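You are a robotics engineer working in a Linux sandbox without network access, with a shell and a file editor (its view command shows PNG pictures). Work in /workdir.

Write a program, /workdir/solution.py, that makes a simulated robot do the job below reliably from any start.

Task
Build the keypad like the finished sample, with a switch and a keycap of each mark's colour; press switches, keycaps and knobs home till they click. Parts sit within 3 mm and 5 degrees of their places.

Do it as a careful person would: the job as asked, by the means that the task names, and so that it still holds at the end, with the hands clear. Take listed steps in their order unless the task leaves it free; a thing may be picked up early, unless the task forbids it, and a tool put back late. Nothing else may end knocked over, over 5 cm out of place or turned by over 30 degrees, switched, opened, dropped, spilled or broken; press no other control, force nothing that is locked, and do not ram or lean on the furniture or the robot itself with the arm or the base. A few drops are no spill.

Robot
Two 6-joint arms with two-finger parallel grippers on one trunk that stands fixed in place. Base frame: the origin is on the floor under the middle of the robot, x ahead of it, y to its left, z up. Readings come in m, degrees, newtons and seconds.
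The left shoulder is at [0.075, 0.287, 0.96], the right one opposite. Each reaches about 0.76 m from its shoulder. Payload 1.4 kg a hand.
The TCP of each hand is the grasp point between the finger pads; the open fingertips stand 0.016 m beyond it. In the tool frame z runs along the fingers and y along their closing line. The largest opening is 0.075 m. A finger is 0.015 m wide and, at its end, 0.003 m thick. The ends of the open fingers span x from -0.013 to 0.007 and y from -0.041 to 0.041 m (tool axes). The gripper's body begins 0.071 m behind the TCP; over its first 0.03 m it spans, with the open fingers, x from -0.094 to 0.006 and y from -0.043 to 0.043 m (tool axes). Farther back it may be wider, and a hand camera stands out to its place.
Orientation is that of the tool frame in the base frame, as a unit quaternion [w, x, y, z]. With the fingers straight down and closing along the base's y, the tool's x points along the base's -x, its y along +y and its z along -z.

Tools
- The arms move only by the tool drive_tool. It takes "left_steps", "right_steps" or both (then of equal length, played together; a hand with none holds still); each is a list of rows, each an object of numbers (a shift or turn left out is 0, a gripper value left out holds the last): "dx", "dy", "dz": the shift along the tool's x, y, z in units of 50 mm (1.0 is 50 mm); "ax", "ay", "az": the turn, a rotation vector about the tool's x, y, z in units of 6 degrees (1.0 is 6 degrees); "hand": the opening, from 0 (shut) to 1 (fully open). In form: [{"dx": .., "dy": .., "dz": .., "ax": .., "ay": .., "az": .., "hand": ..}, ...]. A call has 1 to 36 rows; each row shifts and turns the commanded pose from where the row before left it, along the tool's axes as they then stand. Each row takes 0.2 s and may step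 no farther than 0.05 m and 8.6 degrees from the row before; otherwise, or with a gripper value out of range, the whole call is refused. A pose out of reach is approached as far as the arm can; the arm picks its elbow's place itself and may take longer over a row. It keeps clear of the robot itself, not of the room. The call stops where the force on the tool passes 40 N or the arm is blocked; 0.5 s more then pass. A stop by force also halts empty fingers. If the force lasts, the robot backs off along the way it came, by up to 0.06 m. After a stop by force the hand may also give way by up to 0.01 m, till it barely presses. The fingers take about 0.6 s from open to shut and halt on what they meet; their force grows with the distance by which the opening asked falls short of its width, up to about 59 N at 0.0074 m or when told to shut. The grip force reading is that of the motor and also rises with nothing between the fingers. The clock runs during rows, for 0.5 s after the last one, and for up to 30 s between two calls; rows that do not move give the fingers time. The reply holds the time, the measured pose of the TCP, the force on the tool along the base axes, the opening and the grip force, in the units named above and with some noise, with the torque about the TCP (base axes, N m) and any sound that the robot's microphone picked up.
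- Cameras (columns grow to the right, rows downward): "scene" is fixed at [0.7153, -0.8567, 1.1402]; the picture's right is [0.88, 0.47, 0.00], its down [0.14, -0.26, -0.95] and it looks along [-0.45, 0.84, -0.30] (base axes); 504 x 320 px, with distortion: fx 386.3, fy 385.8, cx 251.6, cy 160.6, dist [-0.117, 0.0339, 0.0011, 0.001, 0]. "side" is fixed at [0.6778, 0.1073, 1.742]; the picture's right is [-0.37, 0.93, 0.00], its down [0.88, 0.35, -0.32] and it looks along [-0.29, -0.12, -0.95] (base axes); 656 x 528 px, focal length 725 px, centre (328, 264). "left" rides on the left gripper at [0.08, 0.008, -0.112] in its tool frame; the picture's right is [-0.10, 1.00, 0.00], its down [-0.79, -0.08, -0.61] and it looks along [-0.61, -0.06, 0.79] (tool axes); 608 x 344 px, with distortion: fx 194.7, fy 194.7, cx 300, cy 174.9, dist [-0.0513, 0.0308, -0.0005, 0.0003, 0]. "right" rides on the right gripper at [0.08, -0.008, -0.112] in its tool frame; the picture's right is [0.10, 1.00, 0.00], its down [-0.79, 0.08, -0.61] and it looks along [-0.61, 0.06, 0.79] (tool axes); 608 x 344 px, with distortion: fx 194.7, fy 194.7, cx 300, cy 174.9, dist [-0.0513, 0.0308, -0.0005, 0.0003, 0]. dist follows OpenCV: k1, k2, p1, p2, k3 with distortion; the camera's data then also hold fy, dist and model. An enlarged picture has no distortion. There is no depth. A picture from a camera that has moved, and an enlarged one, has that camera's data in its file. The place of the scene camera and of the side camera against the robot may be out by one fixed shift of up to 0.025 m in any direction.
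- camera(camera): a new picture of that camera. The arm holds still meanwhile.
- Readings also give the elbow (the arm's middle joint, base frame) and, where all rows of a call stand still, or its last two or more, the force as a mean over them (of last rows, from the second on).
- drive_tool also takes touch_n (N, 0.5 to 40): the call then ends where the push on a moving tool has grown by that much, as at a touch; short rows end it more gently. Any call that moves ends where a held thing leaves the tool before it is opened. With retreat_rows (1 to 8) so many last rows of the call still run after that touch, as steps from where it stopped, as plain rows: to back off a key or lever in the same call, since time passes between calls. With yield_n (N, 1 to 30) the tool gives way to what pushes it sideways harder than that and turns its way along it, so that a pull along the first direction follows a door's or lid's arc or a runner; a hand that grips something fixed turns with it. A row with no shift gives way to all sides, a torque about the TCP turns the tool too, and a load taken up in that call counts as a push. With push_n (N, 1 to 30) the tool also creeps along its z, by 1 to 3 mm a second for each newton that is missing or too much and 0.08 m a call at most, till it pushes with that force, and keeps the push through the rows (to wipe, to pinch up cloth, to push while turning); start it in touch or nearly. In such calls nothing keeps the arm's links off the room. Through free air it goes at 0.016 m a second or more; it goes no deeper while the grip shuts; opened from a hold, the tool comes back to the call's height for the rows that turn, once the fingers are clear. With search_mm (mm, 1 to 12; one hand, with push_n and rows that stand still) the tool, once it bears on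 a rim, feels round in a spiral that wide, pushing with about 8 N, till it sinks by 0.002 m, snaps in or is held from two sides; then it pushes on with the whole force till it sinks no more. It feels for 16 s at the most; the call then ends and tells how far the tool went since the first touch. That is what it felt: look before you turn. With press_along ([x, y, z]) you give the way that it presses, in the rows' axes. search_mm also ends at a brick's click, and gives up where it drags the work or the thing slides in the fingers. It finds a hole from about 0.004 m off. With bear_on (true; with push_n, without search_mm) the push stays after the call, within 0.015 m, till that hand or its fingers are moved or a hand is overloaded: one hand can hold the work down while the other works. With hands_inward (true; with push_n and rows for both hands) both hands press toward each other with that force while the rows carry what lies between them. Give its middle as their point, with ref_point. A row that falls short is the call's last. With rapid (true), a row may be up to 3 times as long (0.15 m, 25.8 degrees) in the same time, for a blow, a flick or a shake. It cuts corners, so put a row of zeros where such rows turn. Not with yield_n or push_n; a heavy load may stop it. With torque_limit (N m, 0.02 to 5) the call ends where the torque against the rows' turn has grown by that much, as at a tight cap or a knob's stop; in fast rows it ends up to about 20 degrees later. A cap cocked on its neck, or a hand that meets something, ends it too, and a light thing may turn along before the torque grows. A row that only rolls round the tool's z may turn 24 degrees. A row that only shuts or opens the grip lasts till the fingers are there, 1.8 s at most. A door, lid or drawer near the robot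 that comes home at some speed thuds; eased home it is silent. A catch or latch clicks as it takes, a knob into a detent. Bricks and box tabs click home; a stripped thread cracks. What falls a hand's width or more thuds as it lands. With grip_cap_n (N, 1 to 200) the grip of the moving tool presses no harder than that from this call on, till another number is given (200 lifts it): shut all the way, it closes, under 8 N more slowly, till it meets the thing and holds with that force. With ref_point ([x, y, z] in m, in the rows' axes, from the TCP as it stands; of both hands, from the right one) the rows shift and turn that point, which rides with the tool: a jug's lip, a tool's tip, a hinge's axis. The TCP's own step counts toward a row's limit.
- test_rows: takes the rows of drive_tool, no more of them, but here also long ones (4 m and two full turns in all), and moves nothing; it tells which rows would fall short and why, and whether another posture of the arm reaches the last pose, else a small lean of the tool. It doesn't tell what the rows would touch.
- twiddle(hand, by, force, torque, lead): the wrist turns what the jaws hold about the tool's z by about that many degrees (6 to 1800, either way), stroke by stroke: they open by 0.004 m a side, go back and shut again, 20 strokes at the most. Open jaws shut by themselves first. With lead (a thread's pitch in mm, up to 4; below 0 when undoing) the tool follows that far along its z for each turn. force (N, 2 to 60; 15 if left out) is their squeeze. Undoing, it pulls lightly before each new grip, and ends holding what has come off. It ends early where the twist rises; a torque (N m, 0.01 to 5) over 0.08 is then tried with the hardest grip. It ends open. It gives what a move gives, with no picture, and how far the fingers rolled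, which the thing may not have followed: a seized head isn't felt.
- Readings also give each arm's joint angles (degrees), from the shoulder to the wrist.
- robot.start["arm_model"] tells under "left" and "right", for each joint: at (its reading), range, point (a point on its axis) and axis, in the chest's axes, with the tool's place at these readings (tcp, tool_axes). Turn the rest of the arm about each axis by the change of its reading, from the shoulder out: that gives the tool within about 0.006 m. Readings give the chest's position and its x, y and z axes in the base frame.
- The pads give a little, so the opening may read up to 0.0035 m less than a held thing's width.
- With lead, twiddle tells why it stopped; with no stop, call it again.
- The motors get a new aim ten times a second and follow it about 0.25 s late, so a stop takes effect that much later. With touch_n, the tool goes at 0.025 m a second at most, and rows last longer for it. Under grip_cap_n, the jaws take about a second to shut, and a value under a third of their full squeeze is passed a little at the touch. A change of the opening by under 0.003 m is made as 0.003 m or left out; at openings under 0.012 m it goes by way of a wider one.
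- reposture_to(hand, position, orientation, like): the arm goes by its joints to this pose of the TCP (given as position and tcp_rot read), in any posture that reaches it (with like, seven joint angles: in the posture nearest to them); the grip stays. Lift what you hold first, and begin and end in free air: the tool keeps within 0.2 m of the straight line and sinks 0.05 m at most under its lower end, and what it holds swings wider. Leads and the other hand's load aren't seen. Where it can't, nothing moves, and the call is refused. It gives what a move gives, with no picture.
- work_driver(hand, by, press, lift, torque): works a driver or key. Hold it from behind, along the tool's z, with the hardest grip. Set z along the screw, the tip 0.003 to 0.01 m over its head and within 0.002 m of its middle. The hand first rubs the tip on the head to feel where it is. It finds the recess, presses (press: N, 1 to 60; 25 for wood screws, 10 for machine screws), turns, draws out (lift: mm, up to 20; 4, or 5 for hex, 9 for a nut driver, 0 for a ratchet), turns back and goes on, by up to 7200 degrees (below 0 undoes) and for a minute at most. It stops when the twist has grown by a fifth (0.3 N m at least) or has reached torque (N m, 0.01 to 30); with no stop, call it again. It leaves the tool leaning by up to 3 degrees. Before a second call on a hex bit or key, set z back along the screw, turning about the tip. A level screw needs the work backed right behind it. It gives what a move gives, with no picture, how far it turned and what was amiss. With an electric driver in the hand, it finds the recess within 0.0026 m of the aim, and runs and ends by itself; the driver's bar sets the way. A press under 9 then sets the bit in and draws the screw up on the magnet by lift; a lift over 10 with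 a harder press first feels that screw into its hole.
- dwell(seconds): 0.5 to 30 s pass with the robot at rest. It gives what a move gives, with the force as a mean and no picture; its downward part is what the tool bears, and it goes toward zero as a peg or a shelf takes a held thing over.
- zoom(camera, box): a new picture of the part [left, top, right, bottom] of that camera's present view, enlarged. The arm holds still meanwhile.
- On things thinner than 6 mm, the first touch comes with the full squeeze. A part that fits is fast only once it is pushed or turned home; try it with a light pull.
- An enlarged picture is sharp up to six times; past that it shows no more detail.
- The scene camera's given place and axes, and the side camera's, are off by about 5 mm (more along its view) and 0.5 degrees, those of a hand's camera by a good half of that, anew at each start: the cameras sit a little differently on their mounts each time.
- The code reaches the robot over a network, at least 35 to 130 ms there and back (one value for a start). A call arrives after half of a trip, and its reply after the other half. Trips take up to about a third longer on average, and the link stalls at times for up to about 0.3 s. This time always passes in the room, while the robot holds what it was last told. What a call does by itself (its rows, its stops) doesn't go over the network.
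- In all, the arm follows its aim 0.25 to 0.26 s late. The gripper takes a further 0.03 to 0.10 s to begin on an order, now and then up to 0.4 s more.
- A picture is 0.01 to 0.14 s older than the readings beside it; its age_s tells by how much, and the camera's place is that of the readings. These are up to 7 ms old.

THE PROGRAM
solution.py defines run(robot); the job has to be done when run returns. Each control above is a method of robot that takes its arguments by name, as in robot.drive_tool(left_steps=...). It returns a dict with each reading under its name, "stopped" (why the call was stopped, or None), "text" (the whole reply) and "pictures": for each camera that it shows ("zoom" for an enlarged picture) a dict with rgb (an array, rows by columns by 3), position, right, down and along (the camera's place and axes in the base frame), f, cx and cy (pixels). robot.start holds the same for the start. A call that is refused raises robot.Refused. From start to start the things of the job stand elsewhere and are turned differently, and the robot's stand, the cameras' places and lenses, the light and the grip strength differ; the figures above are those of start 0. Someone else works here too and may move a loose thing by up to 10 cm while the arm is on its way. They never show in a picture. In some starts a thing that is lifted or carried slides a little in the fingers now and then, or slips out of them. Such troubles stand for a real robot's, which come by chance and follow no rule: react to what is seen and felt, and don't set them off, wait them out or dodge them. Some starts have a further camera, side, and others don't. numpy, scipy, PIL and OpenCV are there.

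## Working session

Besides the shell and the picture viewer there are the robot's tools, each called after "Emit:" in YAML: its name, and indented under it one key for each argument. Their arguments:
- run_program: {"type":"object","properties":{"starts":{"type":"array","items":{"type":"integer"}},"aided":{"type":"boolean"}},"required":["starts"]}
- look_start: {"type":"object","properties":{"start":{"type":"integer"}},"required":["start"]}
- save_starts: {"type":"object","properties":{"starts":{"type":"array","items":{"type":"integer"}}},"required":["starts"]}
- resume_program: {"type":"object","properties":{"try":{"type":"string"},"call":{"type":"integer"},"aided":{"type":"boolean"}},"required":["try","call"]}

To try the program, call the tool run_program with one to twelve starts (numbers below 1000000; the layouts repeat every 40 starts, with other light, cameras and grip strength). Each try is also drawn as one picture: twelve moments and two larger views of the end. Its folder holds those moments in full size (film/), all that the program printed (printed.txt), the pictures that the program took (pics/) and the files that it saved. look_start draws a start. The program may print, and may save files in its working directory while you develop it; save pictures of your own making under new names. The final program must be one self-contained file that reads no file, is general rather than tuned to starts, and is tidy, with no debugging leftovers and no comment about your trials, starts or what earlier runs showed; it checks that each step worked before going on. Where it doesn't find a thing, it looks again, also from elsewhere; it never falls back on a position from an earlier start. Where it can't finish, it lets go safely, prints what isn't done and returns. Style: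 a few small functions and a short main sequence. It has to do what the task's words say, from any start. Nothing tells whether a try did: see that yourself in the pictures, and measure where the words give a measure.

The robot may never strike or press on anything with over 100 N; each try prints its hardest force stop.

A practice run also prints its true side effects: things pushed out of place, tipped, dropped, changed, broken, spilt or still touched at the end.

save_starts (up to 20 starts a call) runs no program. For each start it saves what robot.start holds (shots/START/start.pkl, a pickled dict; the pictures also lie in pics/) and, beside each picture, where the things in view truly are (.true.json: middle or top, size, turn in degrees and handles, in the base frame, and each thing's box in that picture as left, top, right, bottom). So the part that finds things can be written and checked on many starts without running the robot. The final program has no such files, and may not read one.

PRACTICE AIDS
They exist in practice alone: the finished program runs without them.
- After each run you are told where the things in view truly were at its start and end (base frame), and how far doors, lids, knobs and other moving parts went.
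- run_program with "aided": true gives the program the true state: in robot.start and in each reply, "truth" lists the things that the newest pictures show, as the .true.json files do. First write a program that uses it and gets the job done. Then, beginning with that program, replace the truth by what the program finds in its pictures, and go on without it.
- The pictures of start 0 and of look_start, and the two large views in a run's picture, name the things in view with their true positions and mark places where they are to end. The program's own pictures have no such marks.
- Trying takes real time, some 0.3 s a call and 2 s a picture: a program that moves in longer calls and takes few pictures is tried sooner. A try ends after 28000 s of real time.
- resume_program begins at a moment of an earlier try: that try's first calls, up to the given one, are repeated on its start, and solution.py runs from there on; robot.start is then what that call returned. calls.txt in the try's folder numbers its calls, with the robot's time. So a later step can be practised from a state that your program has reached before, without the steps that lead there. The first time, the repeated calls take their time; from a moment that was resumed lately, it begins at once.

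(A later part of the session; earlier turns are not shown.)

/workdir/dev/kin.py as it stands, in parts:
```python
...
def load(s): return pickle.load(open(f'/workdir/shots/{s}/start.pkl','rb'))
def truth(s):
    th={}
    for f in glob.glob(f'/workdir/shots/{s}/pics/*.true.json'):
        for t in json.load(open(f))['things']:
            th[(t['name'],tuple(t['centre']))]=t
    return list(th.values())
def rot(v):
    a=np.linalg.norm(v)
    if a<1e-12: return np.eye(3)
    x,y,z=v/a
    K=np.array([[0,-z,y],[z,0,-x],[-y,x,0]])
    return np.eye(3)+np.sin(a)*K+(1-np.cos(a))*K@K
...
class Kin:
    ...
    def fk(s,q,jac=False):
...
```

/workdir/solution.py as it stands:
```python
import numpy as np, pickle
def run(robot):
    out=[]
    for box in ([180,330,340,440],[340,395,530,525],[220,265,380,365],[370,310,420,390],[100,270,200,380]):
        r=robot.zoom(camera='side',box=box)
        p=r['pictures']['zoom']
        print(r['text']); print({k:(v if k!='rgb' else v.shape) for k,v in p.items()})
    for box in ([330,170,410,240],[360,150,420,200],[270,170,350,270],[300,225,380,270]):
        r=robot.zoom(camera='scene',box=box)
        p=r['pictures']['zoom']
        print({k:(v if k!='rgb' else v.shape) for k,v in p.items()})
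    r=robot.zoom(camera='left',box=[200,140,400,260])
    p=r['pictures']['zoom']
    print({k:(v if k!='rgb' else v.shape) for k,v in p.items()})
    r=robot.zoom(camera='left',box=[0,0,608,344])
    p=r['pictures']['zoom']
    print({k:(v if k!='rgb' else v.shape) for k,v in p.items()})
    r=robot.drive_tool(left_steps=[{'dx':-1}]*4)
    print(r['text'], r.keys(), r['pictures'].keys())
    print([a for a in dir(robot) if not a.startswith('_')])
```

```bash
cd /workdir; cat > dev/reach.py <<'E'
from kin import *
# analytic ik on nominal geometry
def ik(side,p,R):
    base=np.array([0.06,0.3 if side=='left' else -0.3,0.96])
    w=p-0.1662*R[:,2]-0.044*R[:,0]-base
    az=np.arctan2(w[1],w[0])
    Rl=rot(np.array([0,0,-az]))@R
    z=Rl[:,2]
    yaw=np.arcsin(np.clip(z[1],-1,1)); pitch=np.arctan2(-z[2],z[0])
    Rb=rot(np.array([0,pitch,0]))@rot(np.array([0,0,yaw]))
    y=Rb.T@Rl[:,1]; roll=np.arctan2(y[2],y[1])
    r=np.hypot(w[0],w[1])-0.02-0.074*np.cos(pitch); h=w[2]+0.074*np.sin(pitch)
    L1=0.264;L2=np.hypot(0.245,0.06);d=np.hypot(r,h)
    if d>L1+L2-1e-6: return None
    a=np.arctan2(h,r)+np.arccos((L1*L1+d*d-L2*L2)/(2*L1*d))
    q2=np.pi/2-a
    bend=np.pi-np.arccos((L1*L1+L2*L2-d*d)/(2*L1*L2))
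    q3=bend+np.arctan2(0.06,0.245)
    q4=pitch-q2-(q3-np.pi/2)
    sg=-1 if side=='left' else 1
    return np.degrees([sg*az,q2,q3,q4,yaw+np.pi/2,sg*roll])
def tool(head,tilt):
    h,t=np.radians([head,tilt])
    return rot(np.array([0,0,h]))@rot(np.array([0,-t,0]))@np.diag([-1.,1,-1])
def ok(q,m=4):
    return q is not None and q[2]>35 and abs(q[3])<88-m and abs(q[5])<118-m and 6<q[4]<174 and q[1]<114
if __name__=='__main__':
    d=load(0)
    for side in('left','right'):
        k=Kin(d,side);R=tool(20,25);p=np.array([0.45,0.05,0.78])
        q=ik(side,p,R);print(q,k.fk(np.radians(q))[0],np.abs(k.fk(np.radians(q))[1]-R).max())
    def mint(side,pts,head):
        for t in sorted(range(-60,75,5),key=abs):
            if all(ok(ik(side,p+np.array([0,0,dz]),tool(head,t))) for p in pts for dz in(0,0.04)): return t
        return None
    for s in range(40):
        c=[t for t in truth(s) if t['name']=='keypad case'][0]
        u=np.array([np.cos(np.radians(c['yaw'])),np.sin(np.radians(c['yaw'])),0])
        p=np.array(c['centre'][:2]+[0.785])
        pts=[p+0.048*u,p-0.048*u]
        o=f"{s:2d} {c['centre'][:2]} {c['yaw']:6.0f} "
        for side in('left','right'):
            o+=' | '+side
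            for k in range(4):
                h=(c['yaw']+90*k+180)%360-180
                t=mint(side,pts,h)
                if t is not None: o+=f" {'across' if k%2==0 else 'along'}({h:.0f}):{t}"
        print(o)
E
cd dev; python3 reach.py
```

```text
[ 35.76707002  45.28269538  88.17198999  31.84637002 110.45079022
  53.10142821] [0.44999217 0.04999514 0.77992871] 0.00011869284676496727
[43.21459705 54.18782189 72.24653745 30.36794056 80.41061904 21.24196799] [0.41063536 0.08892895 0.78489454] 0.2854619134820312
 0 [0.563, -0.04]    -90  | left across(-90):60 along(0):50 | right across(-90):-30 along(0):35 across(90):50
 1 [0.562, 0.032]    -78  | left across(-78):40 along(12):40 | right along(12):40
 2 [0.551, 0.13]    153  | left across(-27):25 | right along(63):55
 3 [0.502, -0.021]    -89  | left across(-89):35 along(1):30 | right along(1):20 across(91):25
 4 [0.551, -0.08]    105  | left across(-75):55 | right along(15):20
 5 [0.54, -0.128]    -93  | left along(-3):65 | right across(-93):0 along(-3):15 across(87):20
 6 [0.574, -0.115]    -85  | left | right along(5):25
 7 [0.564, 0.029]    -89  | left across(-89):50 along(1):35 | right along(1):45 across(91):60
 8 [0.526, -0.019]    -94  | left across(-94):45 along(-4):35 | right along(-4):30 across(86):35
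 9 [0.508, 0.051]   -105  | left across(-105):20 along(-15):15 across(75):0 | right along(-15):55 across(75):40
10 [0.431, 0.046]     94  | left across(-86):0 along(4):0 | right across(94):20 along(4):20
11 [0.575, 0.075]    -92  | left across(-92):50 along(-2):30 across(88):-40 | right along(-2):65 across(88):70
12 [0.52, 0.07]    -90  | left across(-90):25 along(0):20 across(90):-15 | right along(0):45 across(90):50
13 [0.52, -0.03]    -90  | left across(-90):45 along(0):35 | right along(0):25 across(90):30
14 [0.592, -0.068]   -170  | left across(10):70 | right across(10):40
15 [0.57, -0.08]    -90  | left across(-90):70 along(0):60 | right across(-90):-30 along(0):30 across(90):45
16 [0.47, 0.02]    -90  | left across(-90):15 along(0):15 | right along(0):25 across(90):25
17 [0.509, 0.145]    -94  | left across(-94):0 along(-4):5 across(86):0 | right across(86):60
18 [0.534, -0.113]   -100  | left along(-10):55 | right along(-10):20 across(80):20
19 [0.52, 0.12]    -90  | left across(-90):10 along(0):10 across(90):0 | right along(0):60 across(90):60
20 [0.573, 0.05]    -88  | left across(-88):50 along(2):35 | right along(2):50 across(92):70
21 [0.47, -0.03]    -90  | left across(-90):25 along(0):25 | right along(0):15 across(90):15
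22 [0.535, -0.008]    126  | left across(-54):35 | right along(36):25
23 [0.534, 0.088]     90  | left across(90):-5 across(-90):25 along(0):20 | right across(90):60 along(0):55
24 [0.518, 0.057]    -89  | left across(-89):25 along(1):20 | right along(1):40 across(91):50
25 [0.571, 0.062]     81  | left along(-9):30 | right across(81):60 along(-9):65
26 [0.47, -0.03]    -90  | left across(-90):25 along(0):25 | right along(0):15 across(90):15
27 [0.494, 0.188]   -167  | left along(-77):0 across(13):5 along(103):-5 | right across(13):65
28 [0.522, -0.058]    -86  | left across(-86):45 along(4):45 | right across(-86):-5 along(4):20 across(94):25
29 [0.499, 0.076]    -92  | left across(-92):15 along(-2):15 across(88):-10 | right along(-2):45 across(88):45
30 [0.371, 0.091]    -90  | left across(-90):0 along(0):0 | right along(0):20 across(90):20
31 [0.616, -0.015]    -77  | left across(-77):70 along(13):70 | right along(13):45
32 [0.42, 0.02]    -90  | left across(-90):5 along(0):5 | right along(0):15 across(90):15
33 [0.542, 0.035]    -85  | left across(-85):35 along(5):30 | right along(5):40 across(95):55
34 [0.486, 0.072]    -89  | left across(-89):10 along(1):10 across(91):-30 | right along(1):40 across(91):40
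35 [0.509, -0.173]   -101  | left along(-11):65 | right across(-101):-15 along(-11):5 across(79):0
36 [0.468, 0.051]     84  | left across(84):-10 across(-96):5 along(-6):10 | right across(84):30 along(-6):35
37 [0.52, -0.03]    -90  | left across(-90):45 along(0):35 | right along(0):25 across(90):30
38 [0.465, -0.094]    -85  | left across(-85):40 along(5):45 | right across(-85):0 along(5):0 across(95):0
39 [0.561, 0.081]    -89  | left across(-89):40 along(1):25 across(91):-20 | right along(1):60 across(91):70
```

```bash
cd /workdir; cat > dev/lib0.py <<'E'
import numpy as np, pickle, cv2
from scipy.spatial.transform import Rotation as Rot
np.set_printoptions(precision=4,suppress=True,linewidth=170)
def rot(v): return Rot.from_rotvec(v).as_matrix()
def logr(R): return Rot.from_matrix(R).as_rotvec()
def tool(head,tilt):
    h,t=np.radians([head,tilt])
    return rot([0,0,h])@rot([0,-t,0])@np.diag([-1.,1,-1])
def ik(side,p,R):
    sg=1 if side=='left' else -1
    w=p-0.1662*R[:,2]-0.044*R[:,0]-np.array([0.06,0.3*sg,0.96])
    az=np.arctan2(w[1],w[0])
    Rl=rot([0,0,-az])@R
    z=Rl[:,2]
    yaw=np.arcsin(np.clip(z[1],-1,1)); pitch=np.arctan2(-z[2],z[0])
    y=(rot([0,pitch,0])@rot([0,0,yaw])).T@Rl[:,1]; roll=np.arctan2(y[2],y[1])
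    r=np.hypot(w[0],w[1])-0.02-0.074*np.cos(pitch); h=w[2]+0.074*np.sin(pitch)
    L1=0.264;L2=np.hypot(0.245,0.06);d=np.hypot(r,h)
    if d>L1+L2-1e-6: return None
    q2=np.pi/2-np.arctan2(h,r)-np.arccos((L1*L1+d*d-L2*L2)/(2*L1*d))
    q3=np.pi-np.arccos((L1*L1+L2*L2-d*d)/(2*L1*L2))+np.arctan2(0.06,0.245)
    return np.array([az,q2,q3,pitch-q2-q3+np.pi/2,yaw,roll])
def fk(side,q):
    sg=1 if side=='left' else -1
    R=rot([0,0,q[0]]);p=np.array([0.06,0.3*sg,0.96])+R@[0.02,0,0]
    R=R@rot([0,q[1],0]);p=p+R@[0,0,0.264]
    R=R@rot([0,q[2]-np.pi/2,0]);p=p+R@[0.245,0,0.06]
    R=R@rot([0,q[3],0]);p=p+R@[0.074,0,0]
    R=R@rot([0,0,q[4]])@rot([q[5],0,0])
    return p+R@[0.1662,0,-0.044],R@np.array([[0,0,1.],[0,1,0],[-1,0,0]])
LOG=[]
class Arm:
    def __init__(s,robot,side):
        s.robot=robot;s.side=side;s.read(robot.start);s.cp,s.cR=s.p.copy(),s.R.copy()
    def read(s,r):
        s.r=r;s.p=np.array(r[s.side+'_position']);w,x,y,z=r[s.side+'_tcp_rot'];s.R=Rot.from_quat([x,y,z,w]).as_matrix()
        s.q=ik(s.side,s.p,s.R);s.F=np.array(r[s.side+'_ft_force']);s.width=r[s.side+'_width']
    def rows(s,poses):
        out=[]
        for p,R in poses:
            d=s.cR.T@(p-s.cp)/0.05;a=np.degrees(logr(s.cR.T@R))/6
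            out.append(dict(zip(('dx','dy','dz','ax','ay','az'),map(float,[*d,*a]))));s.cp,s.cR=p.copy(),R.copy()
        return out
    def drive(s,rows,**kw):
        r=s.robot.drive_tool(**{s.side+'_steps':rows},**kw);s.read(r)
        LOG.append(dict(side=s.side,cp=s.cp.copy(),cR=s.cR.copy(),kw=kw,rows=rows,**{k:v for k,v in r.items() if k!='pictures'}))
        if r['stopped']: print('STOPPED',r['stopped'])
        for k in r:
            if 'reach' in k or 'sound' in k or 'hear' in k: print(k,r[k])
        return r
    def joint(s,p,R):
        q0=ik(s.side,s.cp,s.cR);q1=ik(s.side,np.array(p),R)
        n=int(max(np.linalg.norm(p-s.cp)/0.03,np.linalg.norm(logr(s.cR.T@R))/0.09,np.abs(q1-q0).max()/0.09))+1
        return s.drive(s.rows([fk(s.side,q0+(q1-q0)*(i+1)/n) for i in range(n)]))
    def line(s,p,R=None,step=0.02,hold=0,**kw):
        R=s.cR if R is None else R;p=np.array(p)
        v=logr(s.cR.T@R);n=int(max(np.linalg.norm(p-s.cp)/step,np.linalg.norm(v)/0.09))+1
        return s.drive(s.rows([(s.cp+(p-s.cp)*(i+1)/n,s.cR@rot(v*(i+1)/n)) for i in range(n)])+[{'dx':0}]*hold,**kw)
    def grip(s,w,**kw): return s.drive([{'hand':float(w/0.075)}],**kw)
    def show(s,tag=''):
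        print(tag,'err mm',((s.p-s.cp)*1000).round(1),'dq',np.degrees(s.q-ik(s.side,s.cp,s.cR)).round(2),'q',np.degrees(s.q).round(1),'F',s.F,'w',s.width,'t',s.r['time_s'])
def zoom_at(robot,cam,pic,P,k=6):
    v=np.array([pic['right'],pic['down'],pic['along']])@(np.array(P)-pic['position'])
    u=v[:2]/v[2]*pic['f']+[pic['cx'],pic['cy']];H,W=pic['rgb'].shape[:2]
    w,h=W/k/2,H/k/2
    u=np.clip(u,[w,h],[W-w,H-h])
    return robot.zoom(camera=cam,box=[float(u[0]-w),float(u[1]-h),float(u[0]+w),float(u[1]+h)])['pictures']['zoom']
def save(): pickle.dump(LOG,open('log.pkl','wb'))
E
cat > dev/e1.py <<'E'
def run(robot):
    import os,time
    print(os.getcwd(),os.path.exists('/workdir/dev'))
    a=Arm(robot,'left');P=robot.start['pictures']
    a.drive([{'dx':0}]);a.show('zero')
    a.joint(np.array([0.45,0.07,0.90]),tool(0,25));a.show('hi')
    robot.camera(camera='left');robot.zoom(camera='left',box=[200,120,400,234])
    a.line([0.52,0.07,0.83],tool(0,25));a.show('lo')
    robot.camera(camera='left');robot.zoom(camera='left',box=[200,120,400,234])
    a.grip(0.016);a.show('grip')
    robot.camera(camera='left');robot.zoom(camera='left',box=[250,130,352,188])
    zoom_at(robot,'scene',P['scene'],[0.52,0.07,0.82],4)
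    zoom_at(robot,'side',P['side'],[0.52,0.07,0.82],4)
    for ax in range(3):
        for sg,n in((1,8),(-1,12),(1,4)):
            for i in range(n):
                a.line(a.cp+sg*0.001*np.eye(3)[ax]);a.show(f'{ax} {sg}')
    for i in range(3):
        a.read(robot.dwell(seconds=1));a.show('dwell')
    print(a.r['text'])
    save()
E
cat > dev/grid.py <<'E'
import cv2,glob,numpy as np,sys
def grid(ims,cols,name):
    H=max(i.shape[0] for i in ims);W=max(i.shape[1] for i in ims)
    ims=[cv2.copyMakeBorder(i,0,H-i.shape[0],0,W-i.shape[1],0) for i in ims]
    while len(ims)%cols: ims.append(np.zeros_like(ims[0]))
    cv2.imwrite(name,np.vstack([np.hstack(ims[i:i+cols]) for i in range(0,len(ims),cols)]))
if __name__=='__main__':
    run=sys.argv[1];cols=int(sys.argv[2]);sel=sys.argv[3:]
    fs=[f for f in sorted(glob.glob(f'/workdir/runs/{run}*/pics/*.png')) if '/000_' not in f]
    fs.sort(key=lambda f:int(f.split('/')[-1].split('_')[0]))
    num=lambda f:int(f.split('/')[-1].split('_')[0])
    if sel:
        keep=[]
        for s in sel:
            a,_,b=s.partition('-');keep+=list(range(int(a),int(b or a)+1))
        fs=[f for f in fs if num(f) in keep]
    ims=[]
    for f in fs:
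        im=cv2.imread(f);cv2.putText(im,f.split('/')[-1][:-4],(4,16),0,0.55,(0,255,255),1);ims.append(im)
    grid(ims,cols,'/workdir/view/g.png');print(len(ims))
E
cat dev/lib0.py dev/e1.py > solution.py
```

```text
(no output)
```

Emit:
run_program:
  starts: [12]

```text
start 12: the program ran to its end; ended at 70 s after 87 calls; force stops 0; side effects: none; picture: runs/005_start12/film.png
truly, at the start (base frame, m): keypad case middle [0.52, 0.07, 0.768], turned -90.0 degrees; keypad bezel middle [0.405, 0.07, 0.754], turned -90.0 degrees; green key switch middle [0.455, 0.076, 0.758], turned -64.0 degrees; green keycap middle [0.594, -0.094, 0.755], turned -81.0 degrees; red key switch middle [0.42, 0.402, 0.758], turned -45.0 degrees; red keycap middle [0.569, -0.165, 0.755], turned -166.0 degrees; blue key switch middle [0.458, 0.026, 0.758], turned 21.0 degrees; blue keycap middle [0.499, -0.077, 0.755], turned 17.0 degrees; yellow key switch middle [0.394, 0.266, 0.758], turned -176.0 degrees; yellow keycap middle [0.417, -0.079, 0.755], turned 64.0 degrees; purple key switch middle [0.45, 0.273, 0.758], turned -144.0 degrees; purple keycap middle [0.573, -0.024, 0.755], turned -126.0 degrees; orange key switch middle [0.397, 0.204, 0.758], turned -49.0 degrees; orange keycap middle [0.453, -0.027, 0.755], turned -1.0 degrees; brass knob middle [0.545, -0.075, 0.758], turned -105.0 degrees; brass knob middle [0.413, -0.211, 0.758], turned -152.0 degrees
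truly, at the end (base frame, m): keypad case middle [0.52, 0.07, 0.768], turned -90.0 degrees; keypad bezel middle [0.405, 0.07, 0.754], turned -90.0 degrees; green key switch middle [0.455, 0.076, 0.758], turned -64.0 degrees; green keycap middle [0.594, -0.094, 0.755], turned -81.0 degrees; red key switch middle [0.42, 0.402, 0.758], turned -45.0 degrees; red keycap middle [0.569, -0.165, 0.755], turned -166.0 degrees; blue key switch middle [0.458, 0.026, 0.758], turned 21.0 degrees; blue keycap middle [0.499, -0.077, 0.755], turned 17.0 degrees; yellow key switch middle [0.394, 0.266, 0.758], turned -176.0 degrees; yellow keycap middle [0.417, -0.079, 0.755], turned 64.0 degrees; purple key switch middle [0.45, 0.273, 0.758], turned -144.0 degrees; purple keycap middle [0.573, -0.024, 0.755], turned -126.0 degrees; orange key switch middle [0.397, 0.204, 0.758], turned -49.0 degrees; orange keycap middle [0.453, -0.027, 0.755], turned -1.0 degrees; brass knob middle [0.545, -0.075, 0.758], turned -105.0 degrees; brass knob middle [0.413, -0.211, 0.758], turned -152.0 degrees
 1.1] w 0.0164 t 57.4
2 -1 err mm [0.3 0.  2.2] dq [ 0.06 -0.11 -0.33  0.43 -0.12 -0.08] q [-28.1  48.   71.1  38.5  11.4 -26. ] F [ 2.4 -0.8  0. ] w 0.0164 t 58.2
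2 -1 err mm [ 0.6 -0.2  3.2] dq [ 0.06 -0.09 -0.61  0.69 -0.1  -0.2 ] q [-28.1  48.1  71.   38.6  11.4 -26.1] F [ 0.8 -1.1  0.1] w 0.0164 t 59.0
2 -1 err mm [1.4 0.2 3.8] dq [ 0.11 -0.19 -0.5   0.48 -0.02 -0.11] q [-28.1  48.   71.2  38.2  11.5 -26. ] F [ 3.6 -2.7  0.5] w 0.0164 t 59.8
2 -1 err mm [ 0.9 -0.1  3.8] dq [ 0.05 -0.27 -0.37  0.43  0.01 -0.16] q [-28.1  48.   71.4  38.   11.5 -26. ] F [0.6 0.  1.2] w 0.0164 t 60.6
2 -1 err mm [1.  0.1 3.9] dq [ 0.07 -0.28 -0.37  0.44 -0.   -0.14] q [-28.1  48.1  71.5  37.8  11.5 -26. ] F [-0.2 -0.5  0.9] w 0.0164 t 61.4
2 1 err mm [ 1.  -0.1  3.3] dq [ 0.09 -0.27 -0.24  0.25 -0.11 -0.14] q [-28.1  48.   71.5  37.8  11.4 -26. ] F [-0.9  0.9  0.3] w 0.0164 t 62.2
2 1 err mm [1.1 0.2 2.1] dq [ 0.09 -0.14 -0.19  0.12 -0.01 -0.12] q [-28.1  48.1  71.5  37.9  11.5 -26. ] F [-2.   0.6  0.2] w 0.0164 t 63.0
2 1 err mm [0.9 0.  1.2] dq [ 0.06 -0.1  -0.06 -0.05  0.   -0.15] q [-28.1  48.1  71.5  37.9  11.5 -26. ] F [-2.1  1.4 -0.3] w 0.0164 t 63.8
2 1 err mm [0.9 0.2 0.1] dq [ 0.1   0.05 -0.09 -0.07 -0.06 -0.14] q [-28.1  48.1  71.4  38.   11.4 -26. ] F [-0.1  0.  -0.5] w 0.0164 t 64.7
dwell err mm [0.9 0.2 0.1] dq [ 0.1   0.05 -0.09 -0.07 -0.06 -0.14] q [-28.1  48.1  71.4  38.   11.4 -26. ] F [ 0.2  0.1 -0.2] w 0.0164 t 66.2
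dwell err mm [0.9 0.2 0.1] dq [ 0.1   0.05 -0.09 -0.07 -0.06 -0.14] q [-28.1  48.1  71.4  38.   11.4 -26. ] F [0.  0.1 0.9] w 0.0164 t 67.8
dwell err mm [0.9 0.2 0.1] dq [ 0.1   0.05 -0.09 -0.07 -0.06 -0.14] q [-28.1  48.1  71.4  38.   11.4 -26. ] F [ 0.3  0.5 -0.8] w 0.0164 t 69.5
time_s: 69.5
left_position: [0.5209, 0.0702, 0.8301]
left_tcp_rot: [0.217, -0.002, 0.976, -0.001]
left_ft_force: [0.3, 0.5, -0.8]
left_mean force: [-0.38, 0.07, 0.0]
left_torque: [-0.04, 0.0, -0.01]
left_width: 0.0164
left_grasp_force: 0.2
left_joint angles: [28.1, 48.1, 0.0, 71.5, 37.9, 101.4, 26.0]
left_elbow: [0.251, 0.198, 1.136]
right_position: [0.3011, -0.1442, 1.0076]
right_tcp_rot: [0.001, -0.001, 1.0, 0.005]
right_ft_force: [0.3, -0.7, -0.3]
right_mean force: [0.24, 0.05, 0.23]
right_torque: [0.01, -0.01, 0.0]
right_width: 0.0749
right_grasp_force: 0.1
right_joint angles: [28.5, 11.5, 0.0, 85.6, 82.5, 89.6, 28.3]
right_elbow: [0.124, -0.2651, 1.2189]
chest position: [0.0001, -0.0001, 0.96]
chest axes: [[1.0, 0.0, 0.0], [0.0, 1.0, 0.0], [0.0, 0.0, 1.0]]
```

```bash
cd /workdir; d=$(ls -d runs/* | tail -1); echo $d; ls $d; cut -c1-150 $d/printed.txt | sed 's/ q \[[^]]*\]//' ; python3 dev/grid.py $(basename $d) 3
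```

```text
runs/005_start12
calls.txt
film
film.png
log.pkl
pics
printed.txt
solution.py
/workdir/runs/005_start12 True
zero err mm [0.  0.1 0. ] dq [ 0.03 -0.02  0.02 -0.   -0.   -0.08] F [-0.4  0.9  0.3] w 0.0749 t 0.8
hi err mm [-1.   1.   0.9] dq [ 0.08 -0.22  0.1   0.26 -0.14  0.15] F [-5.8  3.7 -1.7] w 0.0749 t 3.0
lo err mm [-1.   0.3  1.3] dq [-0.13 -0.38  0.41 -0.07  0.33 -0.06] F [-10.1   5.    0.7] w 0.0749 t 4.8
grip err mm [-0.2 -0.3  2.3] dq [-0.04 -0.37  0.18 -0.    0.01 -0.13] F [-3.2 -0.2  0.5] w 0.0164 t 6.2
0 1 err mm [0.5 0.2 2.7] dq [ 0.04 -0.4   0.17 -0.08  0.04 -0.04] F [ 4.4 -2.6  0.5] w 0.0164 t 7.5
0 1 err mm [-0.2 -0.1  2.3] dq [-0.05 -0.34  0.12  0.08  0.12 -0.13] F [-3.7  1.2  0.6] w 0.0164 t 8.3
0 1 err mm [ 0.4 -0.7  2.3] dq [-0.06 -0.29  0.05 -0.06  0.07 -0.13] F [-7.9  3.6  0.2] w 0.0164 t 9.1
0 1 err mm [ 0.4 -1.3  2.8] dq [-0.14 -0.34  0.06 -0.1   0.15 -0.19] F [-3.5  1.8 -0.8] w 0.0164 t 9.9
0 1 err mm [ 0.1 -1.3  2.5] dq [-0.14 -0.29  0.01  0.01  0.12 -0.32] F [-3.3  1.4  0.3] w 0.0164 t 10.7
0 1 err mm [ 0.2 -0.5  2.9] dq [-0.09 -0.34  0.    0.11  0.2  -0.25] F [-7.3  4.6 -0.3] w 0.0164 t 11.5
0 1 err mm [ 0.2 -0.3  2.1] dq [-0.06 -0.31  0.14 -0.06  0.2  -0.23] F [-3.   0.9  0.1] w 0.0164 t 12.3
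0 1 err mm [ 0.1 -0.5  2.3] dq [-0.09 -0.32  0.11 -0.02  0.21 -0.26] F [-3.1  1.3 -0.2] w 0.0164 t 13.1
0 -1 err mm [ 1.1 -0.6  2.4] dq [-0.06 -0.19 -0.13 -0.02  0.24 -0.21] F [-0.8  0.2  0.2] w 0.0164 t 13.9
0 -1 err mm [ 0.6 -0.3  1.3] dq [-0.02 -0.07 -0.14  0.07  0.13 -0.22] F [ 2.2 -0.5 -0.4] w 0.0164 t 14.8
0 -1 err mm [ 0.9 -0.3  0.5] dq [ 0.01  0.15 -0.37  0.18  0.07 -0.21] F [ 3.4 -2.6  0.1] w 0.0164 t 15.6
0 -1 err mm [-0.5  0.8 -2.4] dq [ 0.02  0.47 -0.41  0.47  0.17 -0.24] F [ 2.6 -1.6 -0.2] w 0.0164 t 16.4
0 -1 err mm [ 0.4  0.8 -2.5] dq [ 0.06  0.68 -0.75  0.59  0.13 -0.08] F [ 1.3 -1.6 -0.1] w 0.0164 t 17.2
0 -1 err mm [ 0.   1.4 -2.9] dq [ 0.12  0.64 -0.6   0.58  0.05 -0.05] F [ 1.3 -1.5 -0.3] w 0.0164 t 18.0
0 -1 err mm [-0.3  1.5 -3.1] dq [ 0.12  0.57 -0.44  0.48  0.06 -0.05] F [ 4.1 -2.9 -0.7] w 0.0164 t 18.8
0 -1 err mm [-0.1  1.4 -2.6] dq [ 0.15  0.53 -0.48  0.49 -0.08  0.08] F [ 5.3 -3.7 -1.5] w 0.0164 t 19.6
0 -1 err mm [ 0.1  1.8 -3.3] dq [ 0.21  0.58 -0.39  0.34 -0.1   0.13] F [ 4.5 -3.  -0.5] w 0.0164 t 20.4
0 -1 err mm [ 0.1  1.8 -3.3] dq [ 0.19  0.48 -0.19  0.14 -0.05  0.13] F [ 5.1 -1.9 -0.3] w 0.0164 t 21.2
0 -1 err mm [ 0.3  2.3 -3.2] dq [ 0.24  0.61 -0.47  0.45  0.01  0.06] F [ 1.8 -1.2  0.6] w 0.0164 t 22.0
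0 -1 err mm [ 0.7  2.1 -3.6] dq [ 0.27  0.69 -0.51  0.34 -0.13  0.19] F [ 1.8 -1.5  0.3] w 0.0164 t 22.8
0 1 err mm [-0.3  2.1 -3.6] dq [ 0.22  0.48 -0.13  0.19 -0.1   0.14] F [ 3.  -1.5  0.4] w 0.0164 t 23.6
0 1 err mm [-0.8  1.9 -3.2] dq [ 0.11  0.33  0.06  0.12  0.1  -0.04] F [-1.3  1.6 -0.5] w 0.0164 t 24.4
0 1 err mm [ 0.   1.1 -0.6] dq [ 0.09 -0.    0.13 -0.04  0.07 -0.02] F [-2.   1.2 -0.5] w 0.0164 t 25.2
0 1 err mm [0.4 1.  1.1] dq [ 0.12 -0.17  0.06  0.03  0.01  0.01] F [-2.5  1.9 -0.4] w 0.0164 t 26.0
1 1 err mm [1.  0.7 1.4] dq [ 0.12 -0.02 -0.27  0.23  0.03 -0.1 ] F [ 2.7 -1.5  0. ] w 0.0164 t 26.8
1 1 err mm [0.6 0.2 0.8] dq [ 0.05 -0.01 -0.16  0.12  0.06 -0.17] F [ 1.8 -1.1 -0.5] w 0.0164 t 27.6
1 1 err mm [ 1.  -0.1  0.6] dq [ 0.04  0.13 -0.36  0.18  0.06 -0.18] F [ 1.6 -0.7  1.1] w 0.0164 t 28.4
1 1 err mm [ 1.3 -0.4  0.6] dq [ 0.02  0.23 -0.54  0.26  0.07 -0.2 ] F [ 1.4 -0.9 -0.8] w 0.0164 t 29.2
1 1 err mm [ 0.2 -0.3 -1.4] dq [-0.08  0.32 -0.28  0.13  0.26 -0.28] F [ 2.2 -0.8  0.8] w 0.0164 t 30.0
1 1 err mm [-0.3 -0.  -2.1] dq [-0.08  0.49 -0.47  0.42  0.23 -0.19] F [ 3.  -1.7  0. ] w 0.0164 t 30.8
1 1 err mm [-0.8 -0.5 -2.9] dq [-0.16  0.5  -0.3   0.25  0.26 -0.27] F [ 3.2 -2.3 -0.5] w 0.0164 t 31.6
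1 1 err mm [-0.1 -0.2 -3. ] dq [-0.07  0.71 -0.68  0.51  0.18 -0.21] F [ 2.2 -1.  -0.9] w 0.0164 t 32.5
1 -1 err mm [-0.1  0.8 -3.1] dq [ 0.04  0.6  -0.46  0.38  0.14 -0.11] F [ 2.4 -1.8 -0.3] w 0.0164 t 33.3
1 -1 err mm [-0.4  1.2 -3.1] dq [ 0.06  0.49 -0.26  0.29  0.13 -0.08] F [ 0.8 -0.8 -1. ] w 0.0164 t 34.1
1 -1 err mm [-0.5  1.9 -3.2] dq [ 0.13  0.39 -0.06  0.17  0.1  -0.02] F [0.2 0.3 0.4] w 0.0164 t 34.9
1 -1 err mm [-0.9  2.5 -2.8] dq [ 0.21  0.15  0.28  0.   -0.03  0.04] F [-0.3  0.3 -0.2] w 0.0164 t 35.7
1 -1 err mm [-0.3  2.2 -2.3] dq [ 0.17  0.09  0.33 -0.19  0.06  0.16] F [-1.5  0.8 -0.4] w 0.0164 t 36.5
1 -1 err mm [1.  1.5 0.4] dq [ 0.2  -0.05  0.02 -0.06 -0.02  0.09] F [ 6.5 -3.1 -0.7] w 0.0164 t 37.3
1 -1 err mm [ 0.7  2.2 -0.1] dq [ 0.28 -0.07  0.15 -0.08 -0.1   0.14] F [-0.9  1.1 -0.8] w 0.0164 t 38.1
1 -1 err mm [0.9 2.  0.9] dq [ 0.28 -0.22  0.22 -0.16 -0.18  0.26] F [-1.8  2.5 -0.6] w 0.0164 t 38.9
1 -1 err mm [1.5 1.3 1.5] dq [ 0.22 -0.15 -0.04 -0.08 -0.11  0.23] F [-2.5  1.3 -0.7] w 0.0164 t 39.7
1 -1 err mm [1.3 1.3 1.6] dq [ 0.25 -0.25  0.14 -0.2  -0.22  0.24] F [-4.3  0.7 -0.1] w 0.0164 t 40.5
1 -1 err mm [1.  1.5 2.4] dq [ 0.25 -0.4   0.21 -0.13 -0.22  0.24] F [-2.6  1.6 -0.9] w 0.0164 t 41.3
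1 -1 err mm [1.1 1.2 2.4] dq [ 0.23 -0.34  0.11 -0.08 -0.21  0.22] F [-3.   0.8 -0.6] w 0.0164 t 42.1
1 1 err mm [1.5 1.  2.6] dq [ 0.23 -0.24 -0.12  0.06 -0.19  0.11] F [-0.7  0.3 -0.5] w 0.0164 t 42.9
1 1 err mm [1.6 0.1 2.7] dq [ 0.14 -0.11 -0.37  0.2  -0.15  0.02] F [ 0.1 -0.4  0.1] w 0.0164 t 43.7
1 1 err mm [1.2 0.2 1.7] dq [ 0.11  0.   -0.39  0.26 -0.09 -0.01] F [ 2.  -1.1  0.1] w 0.0164 t 44.5
1 1 err mm [ 1.2 -0.7  1.6] dq [ 0.02  0.12 -0.58  0.35 -0.06 -0.1 ] F [ 1.3 -1.  -0.3] w 0.0164 t 45.3
2 1 err mm [ 1.6 -0.2  0.7] dq [ 0.09  0.21 -0.52  0.2  -0.06 -0.14] F [ 1.7 -0.5 -0.3] w 0.0164 t 46.1
2 1 err mm [ 1.1 -0.4 -0.3] dq [ 0.06  0.29 -0.46  0.15 -0.12 -0.08] F [-0.5 -0.6 -0.3] w 0.0164 t 46.9
2 1 err mm [ 0.9 -0.1 -1.3] dq [ 0.08  0.28 -0.2  -0.08 -0.11 -0.17] F [ 0.5  0.2 -0.8] w 0.0164 t 47.8
2 1 err mm [ 0.8 -0.2 -2.1] dq [ 0.07  0.32 -0.09 -0.23 -0.1  -0.19] F [ 5.3 -2.4 -0.9] w 0.0164 t 48.6
2 1 err mm [-0.9  0.5 -3.7] dq [ 0.03  0.39  0.07 -0.03 -0.07 -0.14] F [-1.1  0.8 -0.5] w 0.0164 t 49.4
2 1 err mm [-0.9  0.9 -4.4] dq [ 0.08  0.39  0.24 -0.21 -0.08 -0.1 ] F [ 0.5  0.1 -0.7] w 0.0164 t 50.2
2 1 err mm [-1.3  1.1 -5. ] dq [ 0.06  0.47  0.21 -0.1  -0.02 -0.12] F [-0.8  0.6 -1.5] w 0.0164 t 51.0
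2 1 err mm [-1.1  0.6 -4.5] dq [ 0.05  0.48  0.07 -0.03 -0.12 -0.14] F [ 6.2 -4.3 -1.4] w 0.0164 t 51.8
2 -1 err mm [-0.8  1.  -3.5] dq [ 0.09  0.33  0.12 -0.04 -0.09 -0.09] F [ 0.9  0.1 -0.1] w 0.0164 t 52.6
2 -1 err mm [-0.7  1.1 -2.6] dq [ 0.11  0.29  0.    0.12 -0.09 -0.07] F [ 0.4 -0.6 -0.2] w 0.0164 t 53.4
2 -1 err mm [-0.3  0.9 -1.6] dq [ 0.11  0.33 -0.32  0.41 -0.07 -0.18] F [ 0.9 -0.3  0.1] w 0.0164 t 54.2
2 -1 err mm [ 0.   0.7 -0.6] dq [ 0.12  0.2  -0.29  0.35 -0.13 -0.16] F [ 0.  -0.5 -0.6] w 0.0164 t 55.0
2 -1 err mm [0.  0.2 0.4] dq [ 0.05  0.1  -0.32  0.39 -0.05 -0.21] F [ 1.5 -0.7 -0.1] w 0.0164 t 55.8
2 -1 err mm [0.4 0.5 1. ] dq [ 0.12 -0.06 -0.13  0.17 -0.14 -0.03] F [ 2.2 -1.2  0.3] w 0.0164 t 56.6
2 -1 err mm [0.5 0.1 1.7] dq [ 0.08 -0.04 -0.33  0.36 -0.13 -0.06] F [ 0.8 -1.1  1.1] w 0.0164 t 57.4
2 -1 err mm [0.3 0.  2.2] dq [ 0.06 -0.11 -0.33  0.43 -0.12 -0.08] F [ 2.4 -0.8  0. ] w 0.0164 t 58.2
2 -1 err mm [ 0.6 -0.2  3.2] dq [ 0.06 -0.09 -0.61  0.69 -0.1  -0.2 ] F [ 0.8 -1.1  0.1] w 0.0164 t 59.0
2 -1 err mm [1.4 0.2 3.8] dq [ 0.11 -0.19 -0.5   0.48 -0.02 -0.11] F [ 3.6 -2.7  0.5] w 0.0164 t 59.8
2 -1 err mm [ 0.9 -0.1  3.8] dq [ 0.05 -0.27 -0.37  0.43  0.01 -0.16] F [0.6 0.  1.2] w 0.0164 t 60.6
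2 -1 err mm [1.  0.1 3.9] dq [ 0.07 -0.28 -0.37  0.44 -0.   -0.14] F [-0.2 -0.5  0.9] w 0.0164 t 61.4
2 1 err mm [ 1.  -0.1  3.3] dq [ 0.09 -0.27 -0.24  0.25 -0.11 -0.14] F [-0.9  0.9  0.3] w 0.0164 t 62.2
2 1 err mm [1.1 0.2 2.1] dq [ 0.09 -0.14 -0.19  0.12 -0.01 -0.12] F [-2.   0.6  0.2] w 0.0164 t 63.0
2 1 err mm [0.9 0.  1.2] dq [ 0.06 -0.1  -0.06 -0.05  0.   -0.15] F [-2.1  1.4 -0.3] w 0.0164 t 63.8
2 1 err mm [0.9 0.2 0.1] dq [ 0.1   0.05 -0.09 -0.07 -0.06 -0.14] F [-0.1  0.  -0.5] w 0.0164 t 64.7
dwell err mm [0.9 0.2 0.1] dq [ 0.1   0.05 -0.09 -0.07 -0.06 -0.14] F [ 0.2  0.1 -0.2] w 0.0164 t 66.2
dwell err mm [0.9 0.2 0.1] dq [ 0.1   0.05 -0.09 -0.07 -0.06 -0.14] F [0.  0.1 0.9] w 0.0164 t 67.8
dwell err mm [0.9 0.2 0.1] dq [ 0.1   0.05 -0.09 -0.07 -0.06 -0.14] F [ 0.3  0.5 -0.8] w 0.0164 t 69.5
time_s: 69.5
left_position: [0.5209, 0.0702, 0.8301]
left_tcp_rot: [0.217, -0.002, 0.976, -0.001]
left_ft_force: [0.3, 0.5, -0.8]
left_mean force: [-0.38, 0.07, 0.0]
left_torque: [-0.04, 0.0, -0.01]
left_width: 0.0164
left_grasp_force: 0.2
left_joint angles: [28.1, 48.1, 0.0, 71.5, 37.9, 101.4, 26.0]
left_elbow: [0.251, 0.198, 1.136]
right_position: [0.3011, -0.1442, 1.0076]
right_tcp_rot: [0.001, -0.001, 1.0, 0.005]
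right_ft_force: [0.3, -0.7, -0.3]
right_mean force: [0.24, 0.05, 0.23]
right_torque: [0.01, -0.01, 0.0]
right_width: 0.0749
right_grasp_force: 0.1
right_joint angles: [28.5, 11.5, 0.0, 85.6, 82.5, 89.6, 28.3]
right_elbow: [0.124, -0.2651, 1.2189]
chest position: [0.0001, -0.0001, 0.96]
chest axes: [[1.0, 0.0, 0.0], [0.0, 1.0, 0.0], [0.0, 0.0, 1.0]]
8
```

View /workdir/view/g.png

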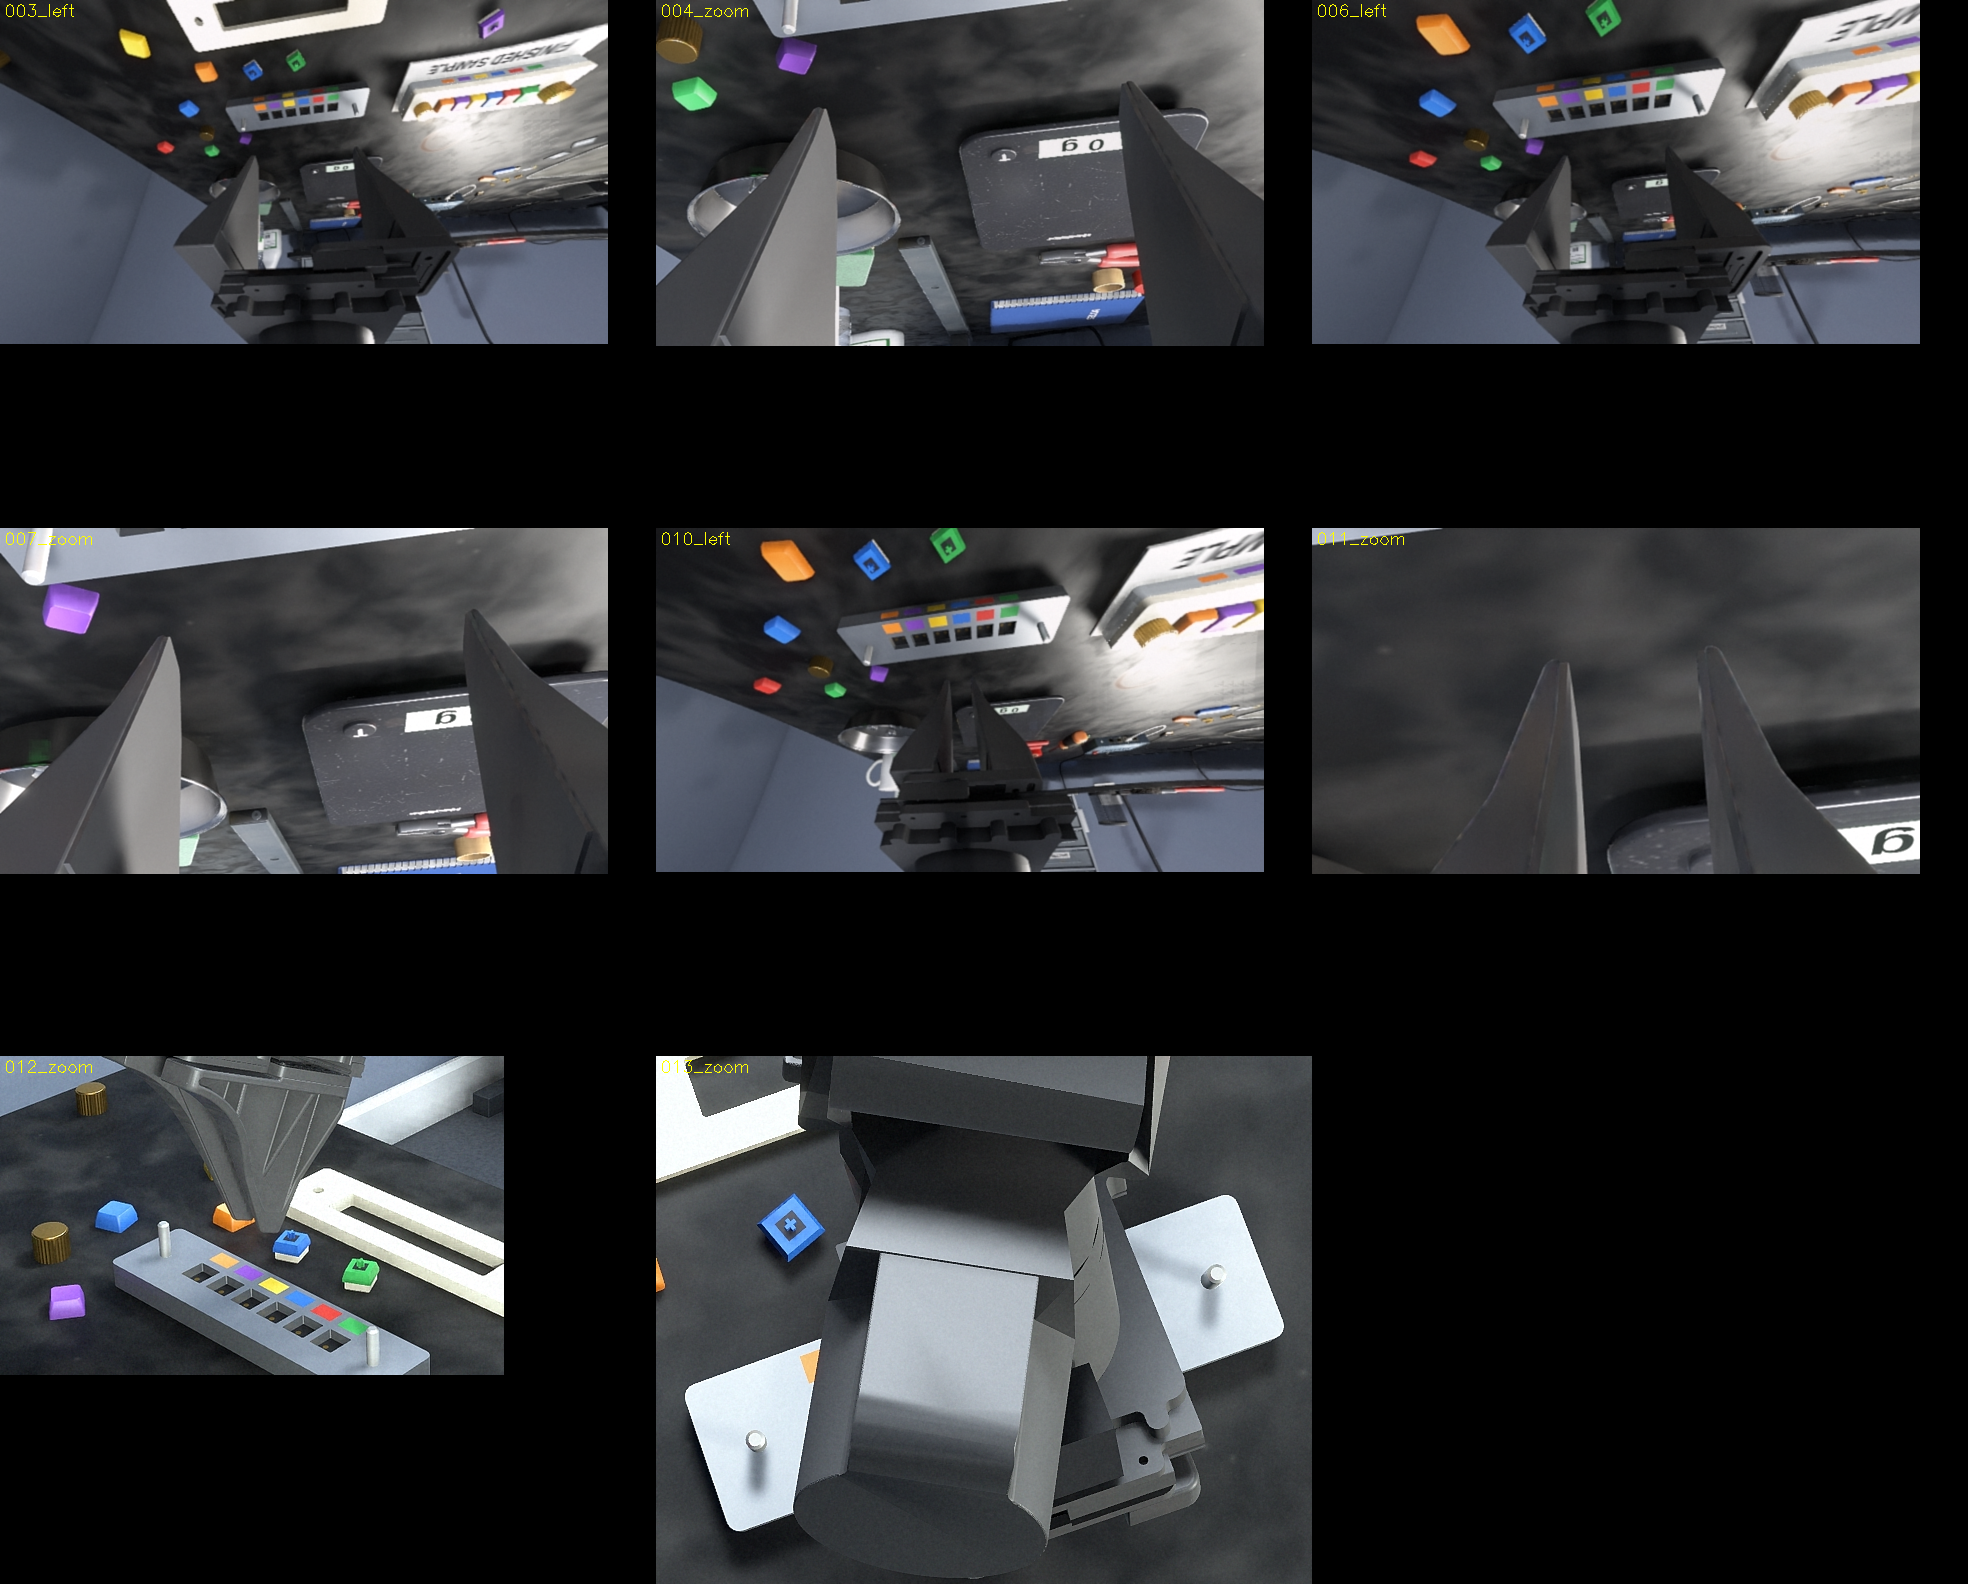

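```bash
cd /workdir; cat > dev/e2.py <<'E'
import sys; sys.path.insert(0,'/workdir/dev')
from lib0 import *
def wz(robot,side,P,k=6):
    pic=robot.camera(camera=side)['pictures'][side]
    return zoom_at(robot,side,pic,P,k)
def run(robot):
    a=Arm(robot,'left');P=robot.start['pictures']
    for Q in ([0.52,0.07,0.764],[0.52,0.12,0.764],[0.52,0.02,0.764],[0.405,0.07,0.758],[0.455,0.05,0.758],[0.52,-0.075,0.758]):
        zoom_at(robot,'side',P['side'],Q,6 if Q[1]!=0.07 else 4)
    for Q in ([0.52,0.12,0.764],[0.455,0.05,0.758],[0.52,-0.075,0.758],[0.44,0.27,0.758],[0.54,0.22,0.77],[0.54,0.36,0.77]):
        zoom_at(robot,'scene',P['scene'],Q,6)
    a.joint(np.array([0.42,0.27,0.86]),tool(0,15))
    a.line([0.40,0.266,0.795],tool(0,10),hold=1);a.show()
    wz(robot,'left',[0.394,0.266,0.758])
    a.line([0.40,0.27,0.80],tool(0,45),hold=1);a.show()
    wz(robot,'left',[0.394,0.266,0.758])
    a.line([0.42,0.27,0.84],tool(0,20))
    a.joint(np.array([0.45,-0.03,0.84]),tool(-20,35))
    a.line([0.45,-0.03,0.80],tool(-20,40),hold=1);a.show()
    wz(robot,'left',[0.453,-0.027,0.758])
    a.line([0.52,-0.06,0.80],tool(-30,45),hold=1);a.show()
    wz(robot,'left',[0.545,-0.075,0.758])
    a.line([0.52,0.0,0.84],tool(-20,35))
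    a.line([0.52,0.07,0.81],tool(0,25),hold=1);a.show()
    wz(robot,'left',[0.52,0.07,0.764],2)
    wz(robot,'left',[0.52,0.07,0.764],6)
    a.grip(0.0)
    zoom_at(robot,'scene',P['scene'],[0.52,0.07,0.81],6)
    save()
E
cp dev/e2.py solution.py
```

```text
(no output)
```

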